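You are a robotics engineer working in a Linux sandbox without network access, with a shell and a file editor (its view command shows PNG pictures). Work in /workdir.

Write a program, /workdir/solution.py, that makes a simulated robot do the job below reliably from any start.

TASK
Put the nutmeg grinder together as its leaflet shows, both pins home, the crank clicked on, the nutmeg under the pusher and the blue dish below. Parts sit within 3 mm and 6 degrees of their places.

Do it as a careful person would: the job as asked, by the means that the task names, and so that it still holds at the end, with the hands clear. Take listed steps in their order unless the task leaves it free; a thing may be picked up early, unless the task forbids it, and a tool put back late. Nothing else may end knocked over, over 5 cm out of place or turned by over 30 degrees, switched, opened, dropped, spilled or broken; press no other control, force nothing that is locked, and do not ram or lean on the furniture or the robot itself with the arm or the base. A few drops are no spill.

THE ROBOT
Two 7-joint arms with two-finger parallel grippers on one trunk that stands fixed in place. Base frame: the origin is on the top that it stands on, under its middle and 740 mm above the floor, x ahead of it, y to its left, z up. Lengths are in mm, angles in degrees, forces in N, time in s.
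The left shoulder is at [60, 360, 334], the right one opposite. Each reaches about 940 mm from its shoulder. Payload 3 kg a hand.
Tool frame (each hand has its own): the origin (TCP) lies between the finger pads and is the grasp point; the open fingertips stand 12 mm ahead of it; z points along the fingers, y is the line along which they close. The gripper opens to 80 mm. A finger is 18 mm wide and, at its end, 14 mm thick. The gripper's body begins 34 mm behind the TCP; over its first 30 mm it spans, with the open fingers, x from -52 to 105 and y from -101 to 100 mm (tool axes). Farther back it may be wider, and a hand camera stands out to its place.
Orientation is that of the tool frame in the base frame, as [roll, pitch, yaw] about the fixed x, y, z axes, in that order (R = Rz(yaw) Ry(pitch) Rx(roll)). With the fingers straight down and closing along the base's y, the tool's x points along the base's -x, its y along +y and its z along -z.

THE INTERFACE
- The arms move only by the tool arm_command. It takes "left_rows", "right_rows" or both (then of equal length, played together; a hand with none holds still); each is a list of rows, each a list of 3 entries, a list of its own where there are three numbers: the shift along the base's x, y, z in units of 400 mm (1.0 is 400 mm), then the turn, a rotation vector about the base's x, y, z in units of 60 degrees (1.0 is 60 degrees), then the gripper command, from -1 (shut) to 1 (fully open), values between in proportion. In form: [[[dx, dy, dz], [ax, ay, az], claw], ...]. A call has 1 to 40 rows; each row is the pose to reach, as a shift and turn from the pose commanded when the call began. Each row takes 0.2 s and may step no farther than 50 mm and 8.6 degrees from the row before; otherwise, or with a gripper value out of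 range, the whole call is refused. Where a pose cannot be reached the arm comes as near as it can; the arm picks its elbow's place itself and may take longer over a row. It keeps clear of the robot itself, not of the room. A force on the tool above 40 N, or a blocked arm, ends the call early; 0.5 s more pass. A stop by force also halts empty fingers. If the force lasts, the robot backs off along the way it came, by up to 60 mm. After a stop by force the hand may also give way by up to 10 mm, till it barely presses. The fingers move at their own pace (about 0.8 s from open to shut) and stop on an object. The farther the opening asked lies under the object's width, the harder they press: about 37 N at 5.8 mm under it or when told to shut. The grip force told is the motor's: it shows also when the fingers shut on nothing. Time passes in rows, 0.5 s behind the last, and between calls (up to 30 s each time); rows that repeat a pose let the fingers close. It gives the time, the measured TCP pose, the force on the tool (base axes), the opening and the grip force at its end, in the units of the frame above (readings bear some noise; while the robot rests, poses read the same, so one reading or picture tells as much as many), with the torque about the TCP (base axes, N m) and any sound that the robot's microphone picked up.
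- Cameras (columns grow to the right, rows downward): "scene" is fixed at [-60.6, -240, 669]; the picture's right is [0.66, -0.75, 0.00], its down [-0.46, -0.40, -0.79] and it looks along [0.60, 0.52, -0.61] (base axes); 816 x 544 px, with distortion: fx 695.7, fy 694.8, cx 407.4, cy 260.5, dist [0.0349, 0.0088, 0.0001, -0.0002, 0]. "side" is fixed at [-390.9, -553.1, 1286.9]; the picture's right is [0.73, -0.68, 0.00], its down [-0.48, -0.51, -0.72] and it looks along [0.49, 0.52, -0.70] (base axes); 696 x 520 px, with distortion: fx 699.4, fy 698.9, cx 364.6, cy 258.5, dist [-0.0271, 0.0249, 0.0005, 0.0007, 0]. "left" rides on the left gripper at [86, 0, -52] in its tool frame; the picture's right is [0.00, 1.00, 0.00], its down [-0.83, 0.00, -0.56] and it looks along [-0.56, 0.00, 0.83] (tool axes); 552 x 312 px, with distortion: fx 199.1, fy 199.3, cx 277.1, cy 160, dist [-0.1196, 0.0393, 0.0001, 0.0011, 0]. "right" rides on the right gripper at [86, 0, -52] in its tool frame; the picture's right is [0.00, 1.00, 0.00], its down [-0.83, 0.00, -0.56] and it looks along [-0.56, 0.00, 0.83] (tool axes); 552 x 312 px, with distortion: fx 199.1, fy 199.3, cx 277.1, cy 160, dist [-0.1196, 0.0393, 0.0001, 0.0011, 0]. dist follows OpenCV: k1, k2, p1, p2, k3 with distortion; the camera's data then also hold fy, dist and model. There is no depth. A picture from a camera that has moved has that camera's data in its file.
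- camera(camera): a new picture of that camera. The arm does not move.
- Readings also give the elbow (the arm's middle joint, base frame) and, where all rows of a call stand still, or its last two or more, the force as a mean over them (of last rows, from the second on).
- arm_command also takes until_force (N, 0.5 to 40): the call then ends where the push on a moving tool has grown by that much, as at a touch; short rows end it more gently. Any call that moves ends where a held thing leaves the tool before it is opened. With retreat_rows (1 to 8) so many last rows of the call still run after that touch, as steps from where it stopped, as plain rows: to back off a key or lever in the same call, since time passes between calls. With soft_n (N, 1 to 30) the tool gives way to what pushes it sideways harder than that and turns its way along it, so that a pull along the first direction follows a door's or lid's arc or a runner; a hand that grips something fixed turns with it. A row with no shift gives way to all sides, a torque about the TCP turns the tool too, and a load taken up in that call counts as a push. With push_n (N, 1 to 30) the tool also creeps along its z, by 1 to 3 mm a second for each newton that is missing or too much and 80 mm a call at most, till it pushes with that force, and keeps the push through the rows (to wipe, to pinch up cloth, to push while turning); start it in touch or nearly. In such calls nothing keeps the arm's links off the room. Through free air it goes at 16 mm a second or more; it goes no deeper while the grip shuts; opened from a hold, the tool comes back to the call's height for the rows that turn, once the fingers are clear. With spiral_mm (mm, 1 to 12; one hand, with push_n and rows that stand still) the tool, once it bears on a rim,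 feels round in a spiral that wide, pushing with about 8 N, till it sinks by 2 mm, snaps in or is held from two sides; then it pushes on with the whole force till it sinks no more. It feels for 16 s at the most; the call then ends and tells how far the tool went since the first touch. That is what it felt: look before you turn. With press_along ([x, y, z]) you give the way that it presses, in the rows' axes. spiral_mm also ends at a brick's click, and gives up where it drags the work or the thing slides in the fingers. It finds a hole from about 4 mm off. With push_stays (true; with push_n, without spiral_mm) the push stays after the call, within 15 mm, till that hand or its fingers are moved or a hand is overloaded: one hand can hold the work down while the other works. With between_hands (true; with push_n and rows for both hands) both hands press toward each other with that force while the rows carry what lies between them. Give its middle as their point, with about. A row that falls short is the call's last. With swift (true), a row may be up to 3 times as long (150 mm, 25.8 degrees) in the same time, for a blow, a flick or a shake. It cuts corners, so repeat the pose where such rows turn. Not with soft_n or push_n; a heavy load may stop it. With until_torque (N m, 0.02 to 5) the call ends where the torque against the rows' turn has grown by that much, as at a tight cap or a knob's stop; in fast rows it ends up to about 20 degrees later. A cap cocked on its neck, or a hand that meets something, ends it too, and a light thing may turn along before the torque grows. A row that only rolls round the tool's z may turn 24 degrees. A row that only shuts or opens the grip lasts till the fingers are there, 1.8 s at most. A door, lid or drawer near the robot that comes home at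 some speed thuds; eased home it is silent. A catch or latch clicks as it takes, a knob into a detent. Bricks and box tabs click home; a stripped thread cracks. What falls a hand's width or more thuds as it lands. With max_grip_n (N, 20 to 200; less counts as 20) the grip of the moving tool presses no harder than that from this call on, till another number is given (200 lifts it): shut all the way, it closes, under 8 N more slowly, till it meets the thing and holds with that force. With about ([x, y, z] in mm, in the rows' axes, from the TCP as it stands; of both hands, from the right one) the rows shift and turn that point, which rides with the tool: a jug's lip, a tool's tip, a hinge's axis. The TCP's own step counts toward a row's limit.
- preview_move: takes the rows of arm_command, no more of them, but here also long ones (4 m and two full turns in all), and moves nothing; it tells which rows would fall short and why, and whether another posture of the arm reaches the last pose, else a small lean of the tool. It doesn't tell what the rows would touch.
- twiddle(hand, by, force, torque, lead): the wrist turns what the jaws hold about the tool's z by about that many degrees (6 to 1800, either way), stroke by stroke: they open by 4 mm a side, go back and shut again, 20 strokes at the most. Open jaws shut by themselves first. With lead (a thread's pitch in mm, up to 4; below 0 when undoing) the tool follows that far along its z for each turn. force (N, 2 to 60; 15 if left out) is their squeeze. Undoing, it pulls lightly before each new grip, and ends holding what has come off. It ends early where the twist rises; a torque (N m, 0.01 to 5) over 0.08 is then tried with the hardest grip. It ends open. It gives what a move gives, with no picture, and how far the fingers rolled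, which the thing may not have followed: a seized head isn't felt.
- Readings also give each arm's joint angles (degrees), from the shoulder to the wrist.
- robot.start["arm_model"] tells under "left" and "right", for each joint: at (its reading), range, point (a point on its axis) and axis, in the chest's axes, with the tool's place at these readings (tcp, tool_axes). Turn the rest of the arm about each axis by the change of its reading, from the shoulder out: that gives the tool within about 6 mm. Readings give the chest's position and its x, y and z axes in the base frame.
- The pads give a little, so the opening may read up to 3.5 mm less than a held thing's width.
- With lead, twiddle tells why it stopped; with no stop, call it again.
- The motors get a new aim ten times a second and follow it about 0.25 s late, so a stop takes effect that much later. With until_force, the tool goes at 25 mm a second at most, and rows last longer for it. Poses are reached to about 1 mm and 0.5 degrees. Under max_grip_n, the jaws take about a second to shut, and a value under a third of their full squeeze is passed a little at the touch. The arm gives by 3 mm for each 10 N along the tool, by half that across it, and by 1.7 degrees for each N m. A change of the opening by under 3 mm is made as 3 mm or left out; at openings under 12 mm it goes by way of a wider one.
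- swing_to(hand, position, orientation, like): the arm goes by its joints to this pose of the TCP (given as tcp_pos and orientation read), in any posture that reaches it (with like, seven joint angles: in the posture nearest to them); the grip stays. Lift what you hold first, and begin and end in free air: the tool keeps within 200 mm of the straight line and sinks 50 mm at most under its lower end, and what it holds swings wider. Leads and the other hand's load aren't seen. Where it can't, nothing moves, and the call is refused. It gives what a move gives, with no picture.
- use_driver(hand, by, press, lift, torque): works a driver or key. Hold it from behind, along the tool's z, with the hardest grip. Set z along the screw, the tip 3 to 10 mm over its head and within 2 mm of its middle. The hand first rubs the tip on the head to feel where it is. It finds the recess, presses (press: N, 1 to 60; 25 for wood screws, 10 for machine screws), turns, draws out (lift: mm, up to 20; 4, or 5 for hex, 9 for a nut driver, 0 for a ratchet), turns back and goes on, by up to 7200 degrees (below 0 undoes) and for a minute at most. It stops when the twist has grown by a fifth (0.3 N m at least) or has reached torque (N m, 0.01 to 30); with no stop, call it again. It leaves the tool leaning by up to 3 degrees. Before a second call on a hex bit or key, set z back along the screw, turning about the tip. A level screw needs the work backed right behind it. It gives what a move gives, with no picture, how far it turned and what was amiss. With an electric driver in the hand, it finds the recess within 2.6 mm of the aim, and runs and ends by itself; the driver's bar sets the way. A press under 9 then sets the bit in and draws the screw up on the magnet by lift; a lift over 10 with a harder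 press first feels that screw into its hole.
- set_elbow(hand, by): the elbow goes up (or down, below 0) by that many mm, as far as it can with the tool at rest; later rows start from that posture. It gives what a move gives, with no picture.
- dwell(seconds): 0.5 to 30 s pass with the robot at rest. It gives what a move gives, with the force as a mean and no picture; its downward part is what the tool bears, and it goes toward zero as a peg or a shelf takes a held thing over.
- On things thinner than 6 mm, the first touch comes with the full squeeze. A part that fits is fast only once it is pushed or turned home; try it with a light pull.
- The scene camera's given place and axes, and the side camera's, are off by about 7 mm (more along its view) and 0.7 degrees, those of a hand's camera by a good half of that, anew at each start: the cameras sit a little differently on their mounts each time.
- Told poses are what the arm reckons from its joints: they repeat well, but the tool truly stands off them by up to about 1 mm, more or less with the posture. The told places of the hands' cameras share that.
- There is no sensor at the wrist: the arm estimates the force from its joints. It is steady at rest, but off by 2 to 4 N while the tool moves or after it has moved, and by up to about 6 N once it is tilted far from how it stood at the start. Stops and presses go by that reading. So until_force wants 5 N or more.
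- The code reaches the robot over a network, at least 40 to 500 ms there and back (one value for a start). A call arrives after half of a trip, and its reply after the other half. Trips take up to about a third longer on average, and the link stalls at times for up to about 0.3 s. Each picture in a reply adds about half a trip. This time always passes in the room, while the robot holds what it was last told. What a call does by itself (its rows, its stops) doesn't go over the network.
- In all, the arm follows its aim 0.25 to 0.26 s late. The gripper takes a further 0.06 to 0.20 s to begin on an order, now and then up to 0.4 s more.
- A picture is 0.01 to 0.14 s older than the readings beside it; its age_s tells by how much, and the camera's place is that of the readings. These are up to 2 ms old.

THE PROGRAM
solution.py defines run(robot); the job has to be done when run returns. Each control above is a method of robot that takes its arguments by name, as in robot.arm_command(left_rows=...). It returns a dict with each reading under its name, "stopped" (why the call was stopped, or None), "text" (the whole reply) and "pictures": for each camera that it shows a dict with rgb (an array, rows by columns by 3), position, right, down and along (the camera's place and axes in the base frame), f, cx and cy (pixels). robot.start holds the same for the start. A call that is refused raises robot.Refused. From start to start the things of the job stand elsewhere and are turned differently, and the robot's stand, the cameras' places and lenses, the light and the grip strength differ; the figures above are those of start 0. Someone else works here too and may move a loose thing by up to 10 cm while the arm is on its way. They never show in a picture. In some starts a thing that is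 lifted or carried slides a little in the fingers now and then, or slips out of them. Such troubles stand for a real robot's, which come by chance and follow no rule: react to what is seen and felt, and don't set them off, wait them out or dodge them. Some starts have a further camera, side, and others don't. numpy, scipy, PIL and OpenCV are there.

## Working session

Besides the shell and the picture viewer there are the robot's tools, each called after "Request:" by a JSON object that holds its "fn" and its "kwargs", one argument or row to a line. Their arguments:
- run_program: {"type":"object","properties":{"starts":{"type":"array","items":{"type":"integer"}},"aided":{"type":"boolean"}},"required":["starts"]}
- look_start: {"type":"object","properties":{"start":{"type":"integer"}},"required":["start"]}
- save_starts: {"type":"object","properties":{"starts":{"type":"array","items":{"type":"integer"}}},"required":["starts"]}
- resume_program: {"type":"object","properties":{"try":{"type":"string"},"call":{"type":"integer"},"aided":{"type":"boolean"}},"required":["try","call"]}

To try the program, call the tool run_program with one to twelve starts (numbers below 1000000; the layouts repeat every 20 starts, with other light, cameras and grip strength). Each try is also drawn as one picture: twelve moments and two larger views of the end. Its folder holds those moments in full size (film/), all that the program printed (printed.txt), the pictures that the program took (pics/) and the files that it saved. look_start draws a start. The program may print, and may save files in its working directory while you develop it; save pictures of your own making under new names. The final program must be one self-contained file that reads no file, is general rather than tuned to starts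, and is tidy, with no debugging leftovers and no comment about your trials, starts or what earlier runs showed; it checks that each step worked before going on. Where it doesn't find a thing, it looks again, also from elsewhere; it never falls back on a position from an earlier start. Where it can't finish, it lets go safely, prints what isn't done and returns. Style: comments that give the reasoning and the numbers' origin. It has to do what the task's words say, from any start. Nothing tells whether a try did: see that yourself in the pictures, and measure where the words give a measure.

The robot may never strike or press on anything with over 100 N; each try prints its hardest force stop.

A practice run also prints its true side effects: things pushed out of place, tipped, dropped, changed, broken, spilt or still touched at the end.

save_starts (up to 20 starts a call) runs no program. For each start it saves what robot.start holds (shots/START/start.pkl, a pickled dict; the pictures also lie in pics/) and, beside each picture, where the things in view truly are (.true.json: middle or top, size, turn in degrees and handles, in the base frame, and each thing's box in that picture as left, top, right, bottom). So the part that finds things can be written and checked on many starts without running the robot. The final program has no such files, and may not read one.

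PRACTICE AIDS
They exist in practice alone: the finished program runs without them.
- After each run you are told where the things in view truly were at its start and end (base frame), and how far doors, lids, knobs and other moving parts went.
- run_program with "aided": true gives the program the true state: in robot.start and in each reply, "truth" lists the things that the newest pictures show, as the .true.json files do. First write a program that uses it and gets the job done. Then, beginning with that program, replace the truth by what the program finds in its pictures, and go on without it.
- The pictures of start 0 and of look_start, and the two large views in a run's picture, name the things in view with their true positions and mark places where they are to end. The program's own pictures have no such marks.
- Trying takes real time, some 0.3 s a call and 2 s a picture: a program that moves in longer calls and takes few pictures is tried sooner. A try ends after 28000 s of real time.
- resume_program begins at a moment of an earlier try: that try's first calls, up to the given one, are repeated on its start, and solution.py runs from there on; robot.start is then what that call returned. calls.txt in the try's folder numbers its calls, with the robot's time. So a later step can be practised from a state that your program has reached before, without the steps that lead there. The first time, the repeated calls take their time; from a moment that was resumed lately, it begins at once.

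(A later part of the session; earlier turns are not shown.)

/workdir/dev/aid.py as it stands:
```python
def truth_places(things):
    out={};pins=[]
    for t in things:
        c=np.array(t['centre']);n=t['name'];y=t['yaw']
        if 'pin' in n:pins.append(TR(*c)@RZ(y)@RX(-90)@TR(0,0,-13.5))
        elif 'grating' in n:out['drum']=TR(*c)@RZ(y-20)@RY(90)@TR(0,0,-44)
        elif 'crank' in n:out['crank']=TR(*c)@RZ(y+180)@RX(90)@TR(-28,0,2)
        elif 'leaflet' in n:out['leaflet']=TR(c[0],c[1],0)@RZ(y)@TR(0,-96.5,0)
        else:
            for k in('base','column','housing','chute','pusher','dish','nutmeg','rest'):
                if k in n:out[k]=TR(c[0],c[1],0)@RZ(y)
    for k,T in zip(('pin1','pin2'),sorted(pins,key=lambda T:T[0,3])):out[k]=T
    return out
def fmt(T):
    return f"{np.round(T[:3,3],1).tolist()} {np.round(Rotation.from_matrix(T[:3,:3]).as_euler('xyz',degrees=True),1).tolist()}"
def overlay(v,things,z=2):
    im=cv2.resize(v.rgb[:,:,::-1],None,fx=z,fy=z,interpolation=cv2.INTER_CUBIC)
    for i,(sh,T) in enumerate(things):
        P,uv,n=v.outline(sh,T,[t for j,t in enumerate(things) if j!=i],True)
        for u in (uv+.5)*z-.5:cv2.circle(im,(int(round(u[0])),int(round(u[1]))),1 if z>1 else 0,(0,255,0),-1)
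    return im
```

```bash
cd /workdir; wc -l src/*.py dev/aid.py dev/dbg.py
```

```text
    95 src/a_geom.py
   142 src/b_parts.py
   120 src/c_kin.py
    78 src/d_space.py
   205 src/e_vision.py
   191 src/f_find.py
   228 src/g_arm.py
   364 src/h_plan.py
   564 src/i_job.py
    21 dev/aid.py
    32 dev/dbg.py
  2040 total
```

```bash
cd /workdir; cat src/a_geom.py src/b_parts.py
```

```text
"""Assembles the nutmeg grinder as its leaflet shows."""
from collections import namedtuple
from functools import lru_cache

import cv2
import numpy as np
from numpy.linalg import inv
from scipy.spatial.transform import Rotation

# ---------------------------------------------------------------------------
# Poses: 4x4 matrices, in mm and degrees
# ---------------------------------------------------------------------------


def unit(v):
    v = np.asarray(v, float)
    return v / (np.linalg.norm(v, axis=-1, keepdims=True) + 1e-12)


def pose(p=(0, 0, 0), R=None):
    T = np.eye(4)
    T[:3, 3] = p
    if R is not None:
        T[:3, :3] = R
    return T


def twist(v):
    """The pose of a shift (first three numbers) and a rotation vector (last three)."""
    return pose(v[:3], Rotation.from_rotvec(np.array(v[3:], float), degrees=True).as_matrix())


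def untwist(T):
    return np.r_[T[:3, 3], Rotation.from_matrix(T[:3, :3]).as_rotvec(degrees=True)]


def turn(axis, angle):
    """Turns about the x, y or z axis (0, 1, 2); an array of angles gives a stack of poses."""
    a = np.radians(angle)
    T = np.zeros(np.shape(a) + (4, 4)) + np.eye(4)
    i, j = (axis + 1) % 3, (axis + 2) % 3
    T[..., i, i] = T[..., j, j] = np.cos(a)
    T[..., j, i], T[..., i, j] = np.sin(a), -np.sin(a)
    return T


def RX(a):
    return turn(0, a)


def RY(a):
    return turn(1, a)


def RZ(a):
    return turn(2, a)


def TR(x, y, z):
    return pose((x, y, z))


def apply(T, P):
    return np.asarray(P) @ T[:3, :3].T + T[:3, 3]


def shifted(T, v):
    return pose(v) @ T


def yaw_of(T):
    return np.degrees(np.arctan2(T[1, 0], T[0, 0]))


def wrap(a, period=360):
    return (a + period / 2) % period - period / 2


def gap(A, B):
    """How far apart two poses are, in mm and in degrees."""
    d = untwist(inv(A) @ B)
    return np.linalg.norm(d[:3]), np.linalg.norm(d[3:])


def line(A, B, step=20.0, angle=5.0):
    """Poses on the straight way from A (left out) to B."""
    mm, deg = gap(A, B)
    n = max(1, int(np.ceil(max(mm / step, deg / angle))))
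    spin = untwist(inv(A) @ B) * [0, 0, 0, 1, 1, 1]
    return [shifted(A @ twist(spin * k / n), (B[:3, 3] - A[:3, 3]) * k / n) for k in range(1, n + 1)]


EYE4 = np.eye(4)
UP = np.array([0, 0, 1.0])
DOWN = RY(180)      # the tool with its fingers down, closing along y, the camera on the -x side


# ---------------------------------------------------------------------------
# The parts. Sizes were measured in close-up pictures; they are those of the edges as a camera sees
# them, which bevels draw in by some tenths of a mm.
# ---------------------------------------------------------------------------


class Shape:
    """A thing's surface (what it hides), its edges (what is seen of it) and its bulk (what may be hit)."""

    def __init__(self):
        self.tri = np.zeros((0, 3, 3))
        self.edges = np.zeros((0, 13))      # point, direction, the two faces' normals, whether it is sharp
        self.solids = []                    # pose, half sizes, whether it is round about its z

    def loft(self, rings, T=EYE4):
        """Joins rings of points by faces. The rings run up the outside and down the inside."""
        G = np.array([apply(T, ring) for ring in rings])
        H = np.roll(G, -1, 1)
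        N = unit(np.cross(H[1:] - G[:-1], G[1:] - H[:-1]))
        tri = np.concatenate([np.stack([G[:-1], H[:-1], H[1:]], 2), np.stack([G[:-1], H[1:], G[1:]], 2)])
        tri = tri.reshape(-1, 3, 3)
        area = np.linalg.norm(np.cross(tri[:, 1] - tri[:, 0], tri[:, 2] - tri[:, 0]), axis=1)
        self.tri = np.vstack([self.tri, tri[area > 1e-6]])
        for i in range(len(G) - 1):
            for j in range(G.shape[1]):
                self.edge(G[i, j], G[i + 1, j], N[i, j], N[i, j - 1])
                if i:
                    self.edge(G[i, j], H[i, j], N[i - 1, j], N[i, j])
        return self

    def edge(self, a, b, n1, n2, sharp=False):
        length = np.linalg.norm(b - a)
        if length > 0.3:
            n = max(1, int(round(length / 2.5)))
            points = a + (np.arange(n)[:, None] + 0.5) / n * (b - a)
            rest = np.r_[(b - a) / length, n1, n2, sharp or n1 @ n2 < 0.8]
            self.edges = np.vstack([self.edges, np.c_[points, np.tile(rest, (n, 1))]])

    def turned(self, profile, T=EYE4, sides=32):
        a = np.arange(sides) * 2 * np.pi / sides
        return self.loft([np.c_[r * np.cos(a), r * np.sin(a), z + 0 * a] for r, z in profile], T)

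    def square(self, profile, T=EYE4):
        return self.loft([[[r, r, z], [-r, r, z], [-r, -r, z], [r, -r, z]] for r, z in profile], T)

    def block(self, low, high, T=EYE4):
        middle, half = (np.array(high) + low) / 2, (np.array(high) - low) / 2
        return self.square([(0, -1), (1, -1), (1, 1), (0, 1)], T @ pose(middle, np.diag(half)))

    def plate(self, x, y, z, corner):
        a = np.radians(np.arange(24) % 6 * 18 + np.arange(24) // 6 * 90)
        mid = np.radians(45 + np.arange(24) // 6 * 90)
        rim = np.c_[np.sign(np.cos(mid)) * (x - corner) + corner * np.cos(a),
                    np.sign(np.sin(mid)) * (y - corner) + corner * np.sin(a)]
        return self.loft([np.c_[rim * k, h + 0 * a] for k, h in ((0, 0), (1, 0), (1, z), (0, z))])

    def ball(self, r, T):
        return self.turned([(r * np.sin(a), -r * np.cos(a)) for a in np.linspace(0, np.pi, 11)], T, 20)

    def hole(self, r, T):
        """The rim of a hole in a flat face."""
        sides = max(12, int(r * 2.4))
        a = np.arange(sides + 1) * 2 * np.pi / sides
        P = apply(T, np.c_[np.cos(a), np.sin(a), 0 * a] * r / np.cos(np.pi / sides))
        for i in range(sides):
            self.edge(P[i], P[i + 1], T[:3, 2], T[:3, 2], True)
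        return self

    def cross_holes(self, x, half, z):
        return self.hole(3.35, TR(x, half, z) @ RX(-90)).hole(3.35, TR(x, -half, z) @ RX(90))

    def bulk(self, half, T, is_round=False):
        self.solids.append((T, np.array(half, float), is_round))
        return self


SOCKET_X, RECESS_X = -34.0, 32.0        # along the base, from its middle
AXLE_Z = 52.8                           # the drum's axis over the housing's foot


def make_shapes():
    """Standing parts have their origin under their middle; pin, drum and crank have their axis along z."""
    s = {name: Shape() for name in ("base", "column", "housing", "pin", "drum", "crank", "chute", "nutmeg",
                                    "pusher", "dish", "rest", "leaflet")}
    (s["base"].plate(74.8, 51.7, 15.4, 10)
     .square([(21.85, 14), (21.85, 38.4), (15.6, 38.4), (15.6, 14)], TR(SOCKET_X, 0, 0))
     .cross_holes(SOCKET_X, 21.85, 28.8).hole(23.6, TR(RECESS_X, 0, 15.5))
     .bulk((75, 52, 8), TR(0, 0, 8)).bulk((22, 22, 12), TR(SOCKET_X, 0, 27)))
    (s["column"].square([(0, 0), (13.7, 0), (14.9, 1.3), (14.9, 78.5), (13.7, 79.8), (0, 79.8)])
     .cross_holes(0, 14.9, 13).cross_holes(0, 14.9, 67).bulk((15, 15, 40), TR(0, 0, 40)))
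    axle = TR(0, 0, AXLE_Z) @ RY(90)
    (s["housing"].square([(0, 0), (21.9, 0), (21.9, 26), (0, 26)]).cross_holes(0, 21.9, 10.5)
     .square([(22.6, 68), (22.6, 92.4), (18.6, 92.4), (18.6, 81), (0, 81)])
     .turned([(0, -28.8), (28.1, -28.8), (28.1, 24.8), (23.5, 24.8), (23.5, -25), (0, -25)], axle, 48)
     .hole(8.2, axle @ TR(0, 0, -28.8) @ RY(180))
     .bulk((22.6, 22.6, 46.5), TR(0, 0, 46.5)).bulk((28.2, 28.2, 27), axle @ TR(0, 0, -2), True))
    # The pin's origin lies in its head's inner face.
    (s["pin"].square([(0, -22), (7.4, -22), (9, -20.4), (9, -1.6), (7.4, 0), (0, 0)])
     .turned([(3, 0), (3, 45.5), (1.3, 49), (0, 49)], sides=16)
     .bulk((9, 9, 11), TR(0, 0, -11)).bulk((3, 3, 24.5), TR(0, 0, 24.5), True))
    # The drum's origin lies in its rim's outer face.
    (s["drum"].turned([(0, 60), (20.1, 60), (20.1, 0), (25.25, 0), (25.25, 5.7), (22.7, 5.7), (22.7, 64.4),
                       (0, 64.4)], sides=48).turned([(7.5, 64.4), (7.5, 86.2), (6.2, 87.7), (0, 87.7)], sides=20)
     .bulk((25.4, 25.4, 3), TR(0, 0, 3), True).bulk((23, 23, 32.5), TR(0, 0, 32.5), True)
     .bulk((7.5, 7.5, 12), TR(0, 0, 76), True))
    # The crank's origin lies in its hub's closed end; its arm runs along x.
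    (s["crank"].turned([(0, 0), (14, 0), (14, 22), (8.1, 22), (8.1, 5), (0, 5)])
     .block((10, -7.6, 0), (62.8, 7.6, 4.6)).ball(13.8, TR(55.5, 0, -14))
     .bulk((14, 14, 11), TR(0, 0, 11), True).bulk((27, 8, 2.5), TR(36, 0, 2.5))
     .bulk((14, 14, 13), TR(56, 0, -13), True))
    (s["chute"].square([(14.5, 0), (17.9, 0), (17.9, 41.3), (14.5, 41.3), (14.5, 0)])
     .bulk((18, 18, 21), TR(0, 0, 21)))
    s["nutmeg"].ball(10.9, TR(0, 0, 11)).bulk((11, 11, 11), TR(0, 0, 11), True)
    (s["pusher"].square([(0, 0), (13.75, 0), (13.75, 36.3), (0, 36.3)])
     .turned([(7.7, 36), (7.7, 41), (11.45, 44.2), (11.45, 55.7), (7, 59.9), (0, 59.9)], sides=24)
     .bulk((14, 14, 19), TR(0, 0, 19)).bulk((12, 12, 12), TR(0, 0, 48), True))
    (s["dish"].turned([(0, 0), (20.7, 0), (28.1, 23.4), (26.1, 23.4), (18.7, 2), (0, 2)], sides=48)
     .bulk((28, 28, 12), TR(0, 0, 12), True))
    # The rest is a board with a hole to hang it by, two forks for the pins and two rails for the drum.
    (s["rest"].plate(124.8, 54.8, 9.6, 10).hole(6, TR(-100, 28, 9.7)).bulk((125, 55, 5), TR(0, 0, 5))
     .bulk((35, 6, 10.5), TR(-40, 5, 10.5)).bulk((25, 18, 10.5), TR(68, 0, 10.5)))
    # The leaflet's origin lies under the middle of its foot edge. It leans back by 30 degrees, and the wall
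    # stands behind its prop.
    (s["leaflet"].block((-210, 0, 0), (210, 2, 300), TR(0, 0, 5) @ RX(-30))
     .bulk((212, 60, 158), RX(-30) @ TR(0, 57, 153)).bulk((900, 100, 900), TR(0, 295, 0)))
    s["pin1"] = s["pin2"] = s["pin"]
    return s


SHAPES = make_shapes()


def finger_shape(width):
    """What the fingers may hide in their hand's picture, in the tool frame, drawn a little too large."""
    shape = Shape()
    for side in (1, -1):
        shape.loft([[[x, side * (width / 2 + y), z] for x, y in ((h, b), (-h, b), (-h, a), (h, a))][::side]
                    for h, a, b, z in ((0, 12, 12, -45), (14, 1, 30, -45), (11.5, -1, 17, -10), (11, -1, 15, 14),
                                       (0, 7, 7, 14))])
    return shape
```

```bash
cd /workdir; cat src/g_arm.py
```

```text
# ---------------------------------------------------------------------------
# Moving an arm
# ---------------------------------------------------------------------------


class Trouble(Exception):
    """A step did not work; the text says what was seen or felt."""


class Arm:
    def __init__(self, job, hand, parking):
        self.job, self.robot, self.hand = job, job.robot, hand
        self.chain = Chain(self.robot.start, hand)
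        self.mount = Mount()
        self.opening = 80.0                 # what the fingers were last told
        self.load, self.grip = None, None   # the part in the hand, and its pose in the tool frame
        self.taken, self.held_width = None, 0.0     # that pose and the opening when it was gripped
        self.source = None                  # where it lay before
        self.parking, self.parked = parking, self.chain.solve(parking)[0][0]
        self.other = None
        self.barred = []                    # poses that looked reachable, but are not

    def read(self, what):
        return np.array(self.job.reply[self.hand + "_" + what], float)

    @property
    def T(self):
        return pose(self.read("tcp_pos"), Rotation.from_euler("xyz", self.read("orientation"), degrees=True).as_matrix())

    @property
    def width(self):
        return float(self.read("width"))

    def force(self):
        key = "mean force" if self.hand + "_mean force" in self.job.reply else "ft_force"
        return self.read(key)

    def as_rows(self, poses):
        """Rows through poses. They count from the pose as it reads, so a steady sag drops out."""
        now = self.T
        return {self.hand + "_rows": [[((T[:3, 3] - now[:3, 3]) / 400).tolist(), (untwist(T @ inv(now))[3:] / 60).tolist(),
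                                       self.opening / 40 - 1] for T in poses]}

    def rows(self, poses, opening=None, **options):
        self.opening = self.opening if opening is None else float(np.clip(opening, 0, 80))
        return self.job.call("arm_command", **self.as_rows(poses), **options)

    def step(self, shift):
        """Rows for a small shift. Under load they must count from the pose as commanded, not as it reads."""
        return {self.hand + "_rows": [[(np.asarray(shift) / 400).tolist(), [0, 0, 0], self.opening / 40 - 1]] * 3}

    def check_load(self):
        if self.load and (self.width < self.held_width - 6 or "left the tool" in str(self.job.reply["stopped"])):
            name, self.load = self.load, None
            self.job.places[name] = self.T @ self.grip
            self.job.lost.add(name)
            raise Trouble(f"the {name} slipped out of the fingers")

    def load_balls(self):
        return load_balls(self.load, self.grip) if self.load else None

    def follow(self, poses, opening=None):
        """Runs through poses in free air, and makes sure that it got there."""
        while poses:
            now = self.T
            # The arm shares a turn of the hand out among its joints, so its elbow is seen to every 70 degrees.
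            n = next((k for k, T in enumerate(poses[:38]) if k and gap(now, T)[1] > 70), min(len(poses), 38))
            piece, poses = poses[:n], poses[n:]
            reply = self.rows(line(now, piece[0], 45, 8) + piece[1:], opening)
            self.check_load()
            if reply["stopped"] or gap(self.T, piece[-1])[0] > 8:
                self.barred.append((poses or piece)[-1])
                raise Trouble(f"the {self.hand} arm did not get where it was sent ({reply['stopped'] or 'out of reach'})")
            self.tidy_elbow()

    def move(self, T, step=20.0, opening=None):
        self.follow(line(self.T, T, step), opening)

    def settle(self, T):
        """Takes out what a move left of its error."""
        for _ in range(2):
            mm, degrees = gap(self.T, T)
            if mm > 0.25 or degrees > 0.15:
                self.rows(line(self.T, T, 5) + [T])

    def fingers(self, opening, **options):
        self.rows([self.T] * 2, opening, **options)
        for _ in range(4):
            before = self.width
            self.rows([self.T])
            if abs(self.width - before) < 0.3:
                break

    def push(self, way, length, force, step=1.5):
        """Goes up to `length` along `way` till the push has grown by `force`; tells whether it touched."""
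        now = self.T
        reply = self.rows(line(now, shifted(now, way * length), max(step, length / 38)), until_force=force)
        self.check_load()
        return bool(reply["stopped"])

    def tidy_elbow(self):
        """The arm lets its elbow drift aside; the plans, and the room to the wall, count on it on top."""
        q, room = self.chain.solve(self.T)
        if room[0] > 0 and np.linalg.norm(self.chain.frames(q[0])[0][:3, 3] - self.read("elbow")) > 35:
            self.job.call("set_elbow", hand=self.hand, by=100)

    def reaches(self, T):
        """Asks the robot, which keeps a wider berth of itself in places, whether a pose can be had."""
        self.other.park()
        first, last = self.chain.solve([self.T, T])[0]
        way = list(self.chain.frames(np.linspace(first, last, 8)[1:-1])[3]) + [T]
        if "no clear posture" in self.job.call("preview_move", **self.as_rows(way))["text"]:
            self.barred.append(T)
            dbg("  barred", self.hand, fmt(T))
            return False
        return True

    def look(self):
        reply = self.job.call("camera", camera=self.hand)
        dbg_look(self, reply)
        load = [(SHAPES[self.load], self.T @ self.grip)] if self.load else []
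        return View(reply["pictures"][self.hand], self.mount, self.T, self.width, load)

    def links(self, q):
        elbow, fore, wrist, _ = self.chain.frames(q)
        shoulder = elbow @ TR(-CRANKED, 0, -UPPER) @ RZ(-self.chain.sign * q[..., 2])
        return np.concatenate([placed(shoulder, SHOULDER), placed(elbow, ELBOW), placed(fore, FOREARM),
                               placed(wrist, WRIST_LINK)], -2)

    def pedestals(self):
        """Both arms' fixed feet and the camera mast between them, as they measure in the pictures, with the
        berth that the robot keeps of them."""
        feet = [(pose(arm.chain.shoulder * [1, 1, 0] + [0, 0, z]), np.array([r, r, h]), True)
                for arm, radius in ((self, 78), (self.other, 87)) for r, z, h in ((90, 30, 30), (radius, 200, 200))]
        between = (self.chain.shoulder + self.other.chain.shoulder) / 2
        return feet + [(pose(between), np.array([60, 60, 600]), True)]

    def as_solids(self, q=None):
        """This arm as something that the other may hit."""
        q = self.read("joint angles") if q is None else q
        tool = self.chain.frames(q)[3]
        balls = [(pose(b[:3]), np.full(3, b[3]), True) for b in self.links(q)]
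        return balls + [(tool @ TR(0, 0, -80), np.array([32, 104, 46]), False),
                        (tool @ TR(70, 0, -65), np.array([38, 22, 32]), False),
                        (tool @ TR(0, 0, -11), np.array([11, 60, 23]), False),
                        (tool @ TR(0, 0, -140), np.array([75, 75, 30]), True)]

    def hand_clearance(self, tool, width, solids, extra=None, far=40.0, fingers=1.0):
        """Air (mm, beyond the margins) between the hand at each pose and the solids. That at the fingers
        counts `fingers` times."""
        hand = HAND if extra is None else np.vstack([HAND, extra])
        return np.minimum(distance(placed(tool, hand), solids + self.pedestals(), far),
                          fingers * distance(placed(tool, finger_balls(width)), solids, far / fingers))

    def clearance(self, q, width, solids, extra=None, far=40.0, fingers=1.0):
        """The same for the whole arm in each posture."""
        return np.minimum(self.hand_clearance(self.chain.frames(q)[3], width, solids, extra, far, fingers),
                          distance(self.links(q), solids, far))

    def can_be_at(self, T, load=True):
        """Whether the arm reaches a pose, and touches nothing there (with its load, if that counts)."""
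        q, room = self.chain.solve(T)
        solids = solids_of(self.job.places, but=[self.load]) + self.other.as_solids()
        return room[0] > 0 and self.clearance(q, self.width, solids, self.load_balls() if load else None)[0] > -3

    def travel(self, T, opening=None):
        """Goes to a pose by a way that keeps clear of all that is known, straight in the joints if it can."""
        solids = solids_of(self.job.places, but=[self.load]) + self.other.as_solids()
        width = self.width if self.load or opening is None else max(self.width, opening)
        load = self.load_balls()
        (first, last), room = self.chain.solve([self.T, T])
        if room[0] < -10:
            first = self.read("joint angles")
        ends = self.clearance(np.array([first, last]), width, solids, load)

        def postures(way):
            return np.vstack([np.linspace(a, b, int(np.abs(b - a).max() / 2.5) + 2)[1:] for a, b in zip(way, way[1:])])

        def is_clear(q, air):
            # Near its ends, a way needs no more air than they have themselves.
            P = self.chain.frames(np.vstack([first, q]))[3][:, :3, 3]
            wanted = np.minimum.reduce([np.full(len(q), air),
                                        ends[0] - 1 + air / 100 * np.linalg.norm(P[1:] - P[0], axis=1),
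                                        ends[1] - 1 + air / 100 * np.linalg.norm(P[1:] - P[-1], axis=1)])
            return all((self.clearance(q[k::4], width, solids, load, air + 1) >= wanted[k::4]).all()
                       for k in (2, 0, 1, 3) if len(q) > k)

        for air, tries in ((15, 30), (8, 120), (3, 300)) if room[1] > 0 and ends[1] > -3 else ():
            for q in map(postures, self.ways(first, last, tries)):
                if is_clear(q, air):
                    dbg("   way", self.hand, air, len(q)) if air < 15 else None
                    poses = list(self.chain.frames(q)[3][:-1]) + [T]
                    return self.follow(thinned(self.T, poses, 25 if self.load else 40), opening)
        self.barred.append(T)
        raise Trouble(f"the {self.hand} arm finds no clear way")

    def park(self):
        if gap(self.T, self.parking)[0] > 20:
            self.travel(self.parking)

    def ways(self, first, last, tries):
        """Ways in the joints: the straight one, then over the top, then by random postures; short ones first."""
        def exits(q):
            T = self.chain.frames(q)[3]
            poses = [shifted(T @ TR(0, 0, -back), UP * up) for up in (50, 110, 180) for back in (0, 50)]
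            found, room = self.chain.solve(poses)
            return [[]] + [[p] for p, r in zip(found, room) if r > JOINT_ROOM and np.abs(p - q).max() < 60]

        yield from sorted(([first] + a + b + [last] for a in exits(first) for b in exits(last)),
                          key=lambda way: np.abs(np.diff(way, axis=0)[:, :6]).max(1).sum() + len(way))
        dice = np.random.default_rng(tries)
        for k in range(tries):
            # Leaning the upper arm back and opening the elbow lifts the hand and hardly tilts it.
            spread, lift = np.array([1, 1, 0, 1, 1, 1, 2]) * (4 + 25 * k / tries), np.array([0, -12, 0, 0, 0, 12, 0])
            vias = [first + (last - first) * t + dice.normal(size=7) * spread + lift for t in np.sort(dice.random(1 + k % 2))]
            yield [first, *np.clip(vias, self.chain.limits[:, 0] + JOINT_ROOM, self.chain.limits[:, 1] - JOINT_ROOM), last]


def thinned(start, poses, step):
    """As few of the poses as keep each row within `step` mm and 7 degrees."""
    kept = [start]
    for before, T in zip([start] + poses, poses):
        mm, degrees = gap(kept[-1], T)
        if (mm > step or degrees > 7) and before is not kept[-1]:
            kept += line(kept[-1], before, step, 7)
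    return kept[1:] + line(kept[-1], poses[-1], step, 7)
```

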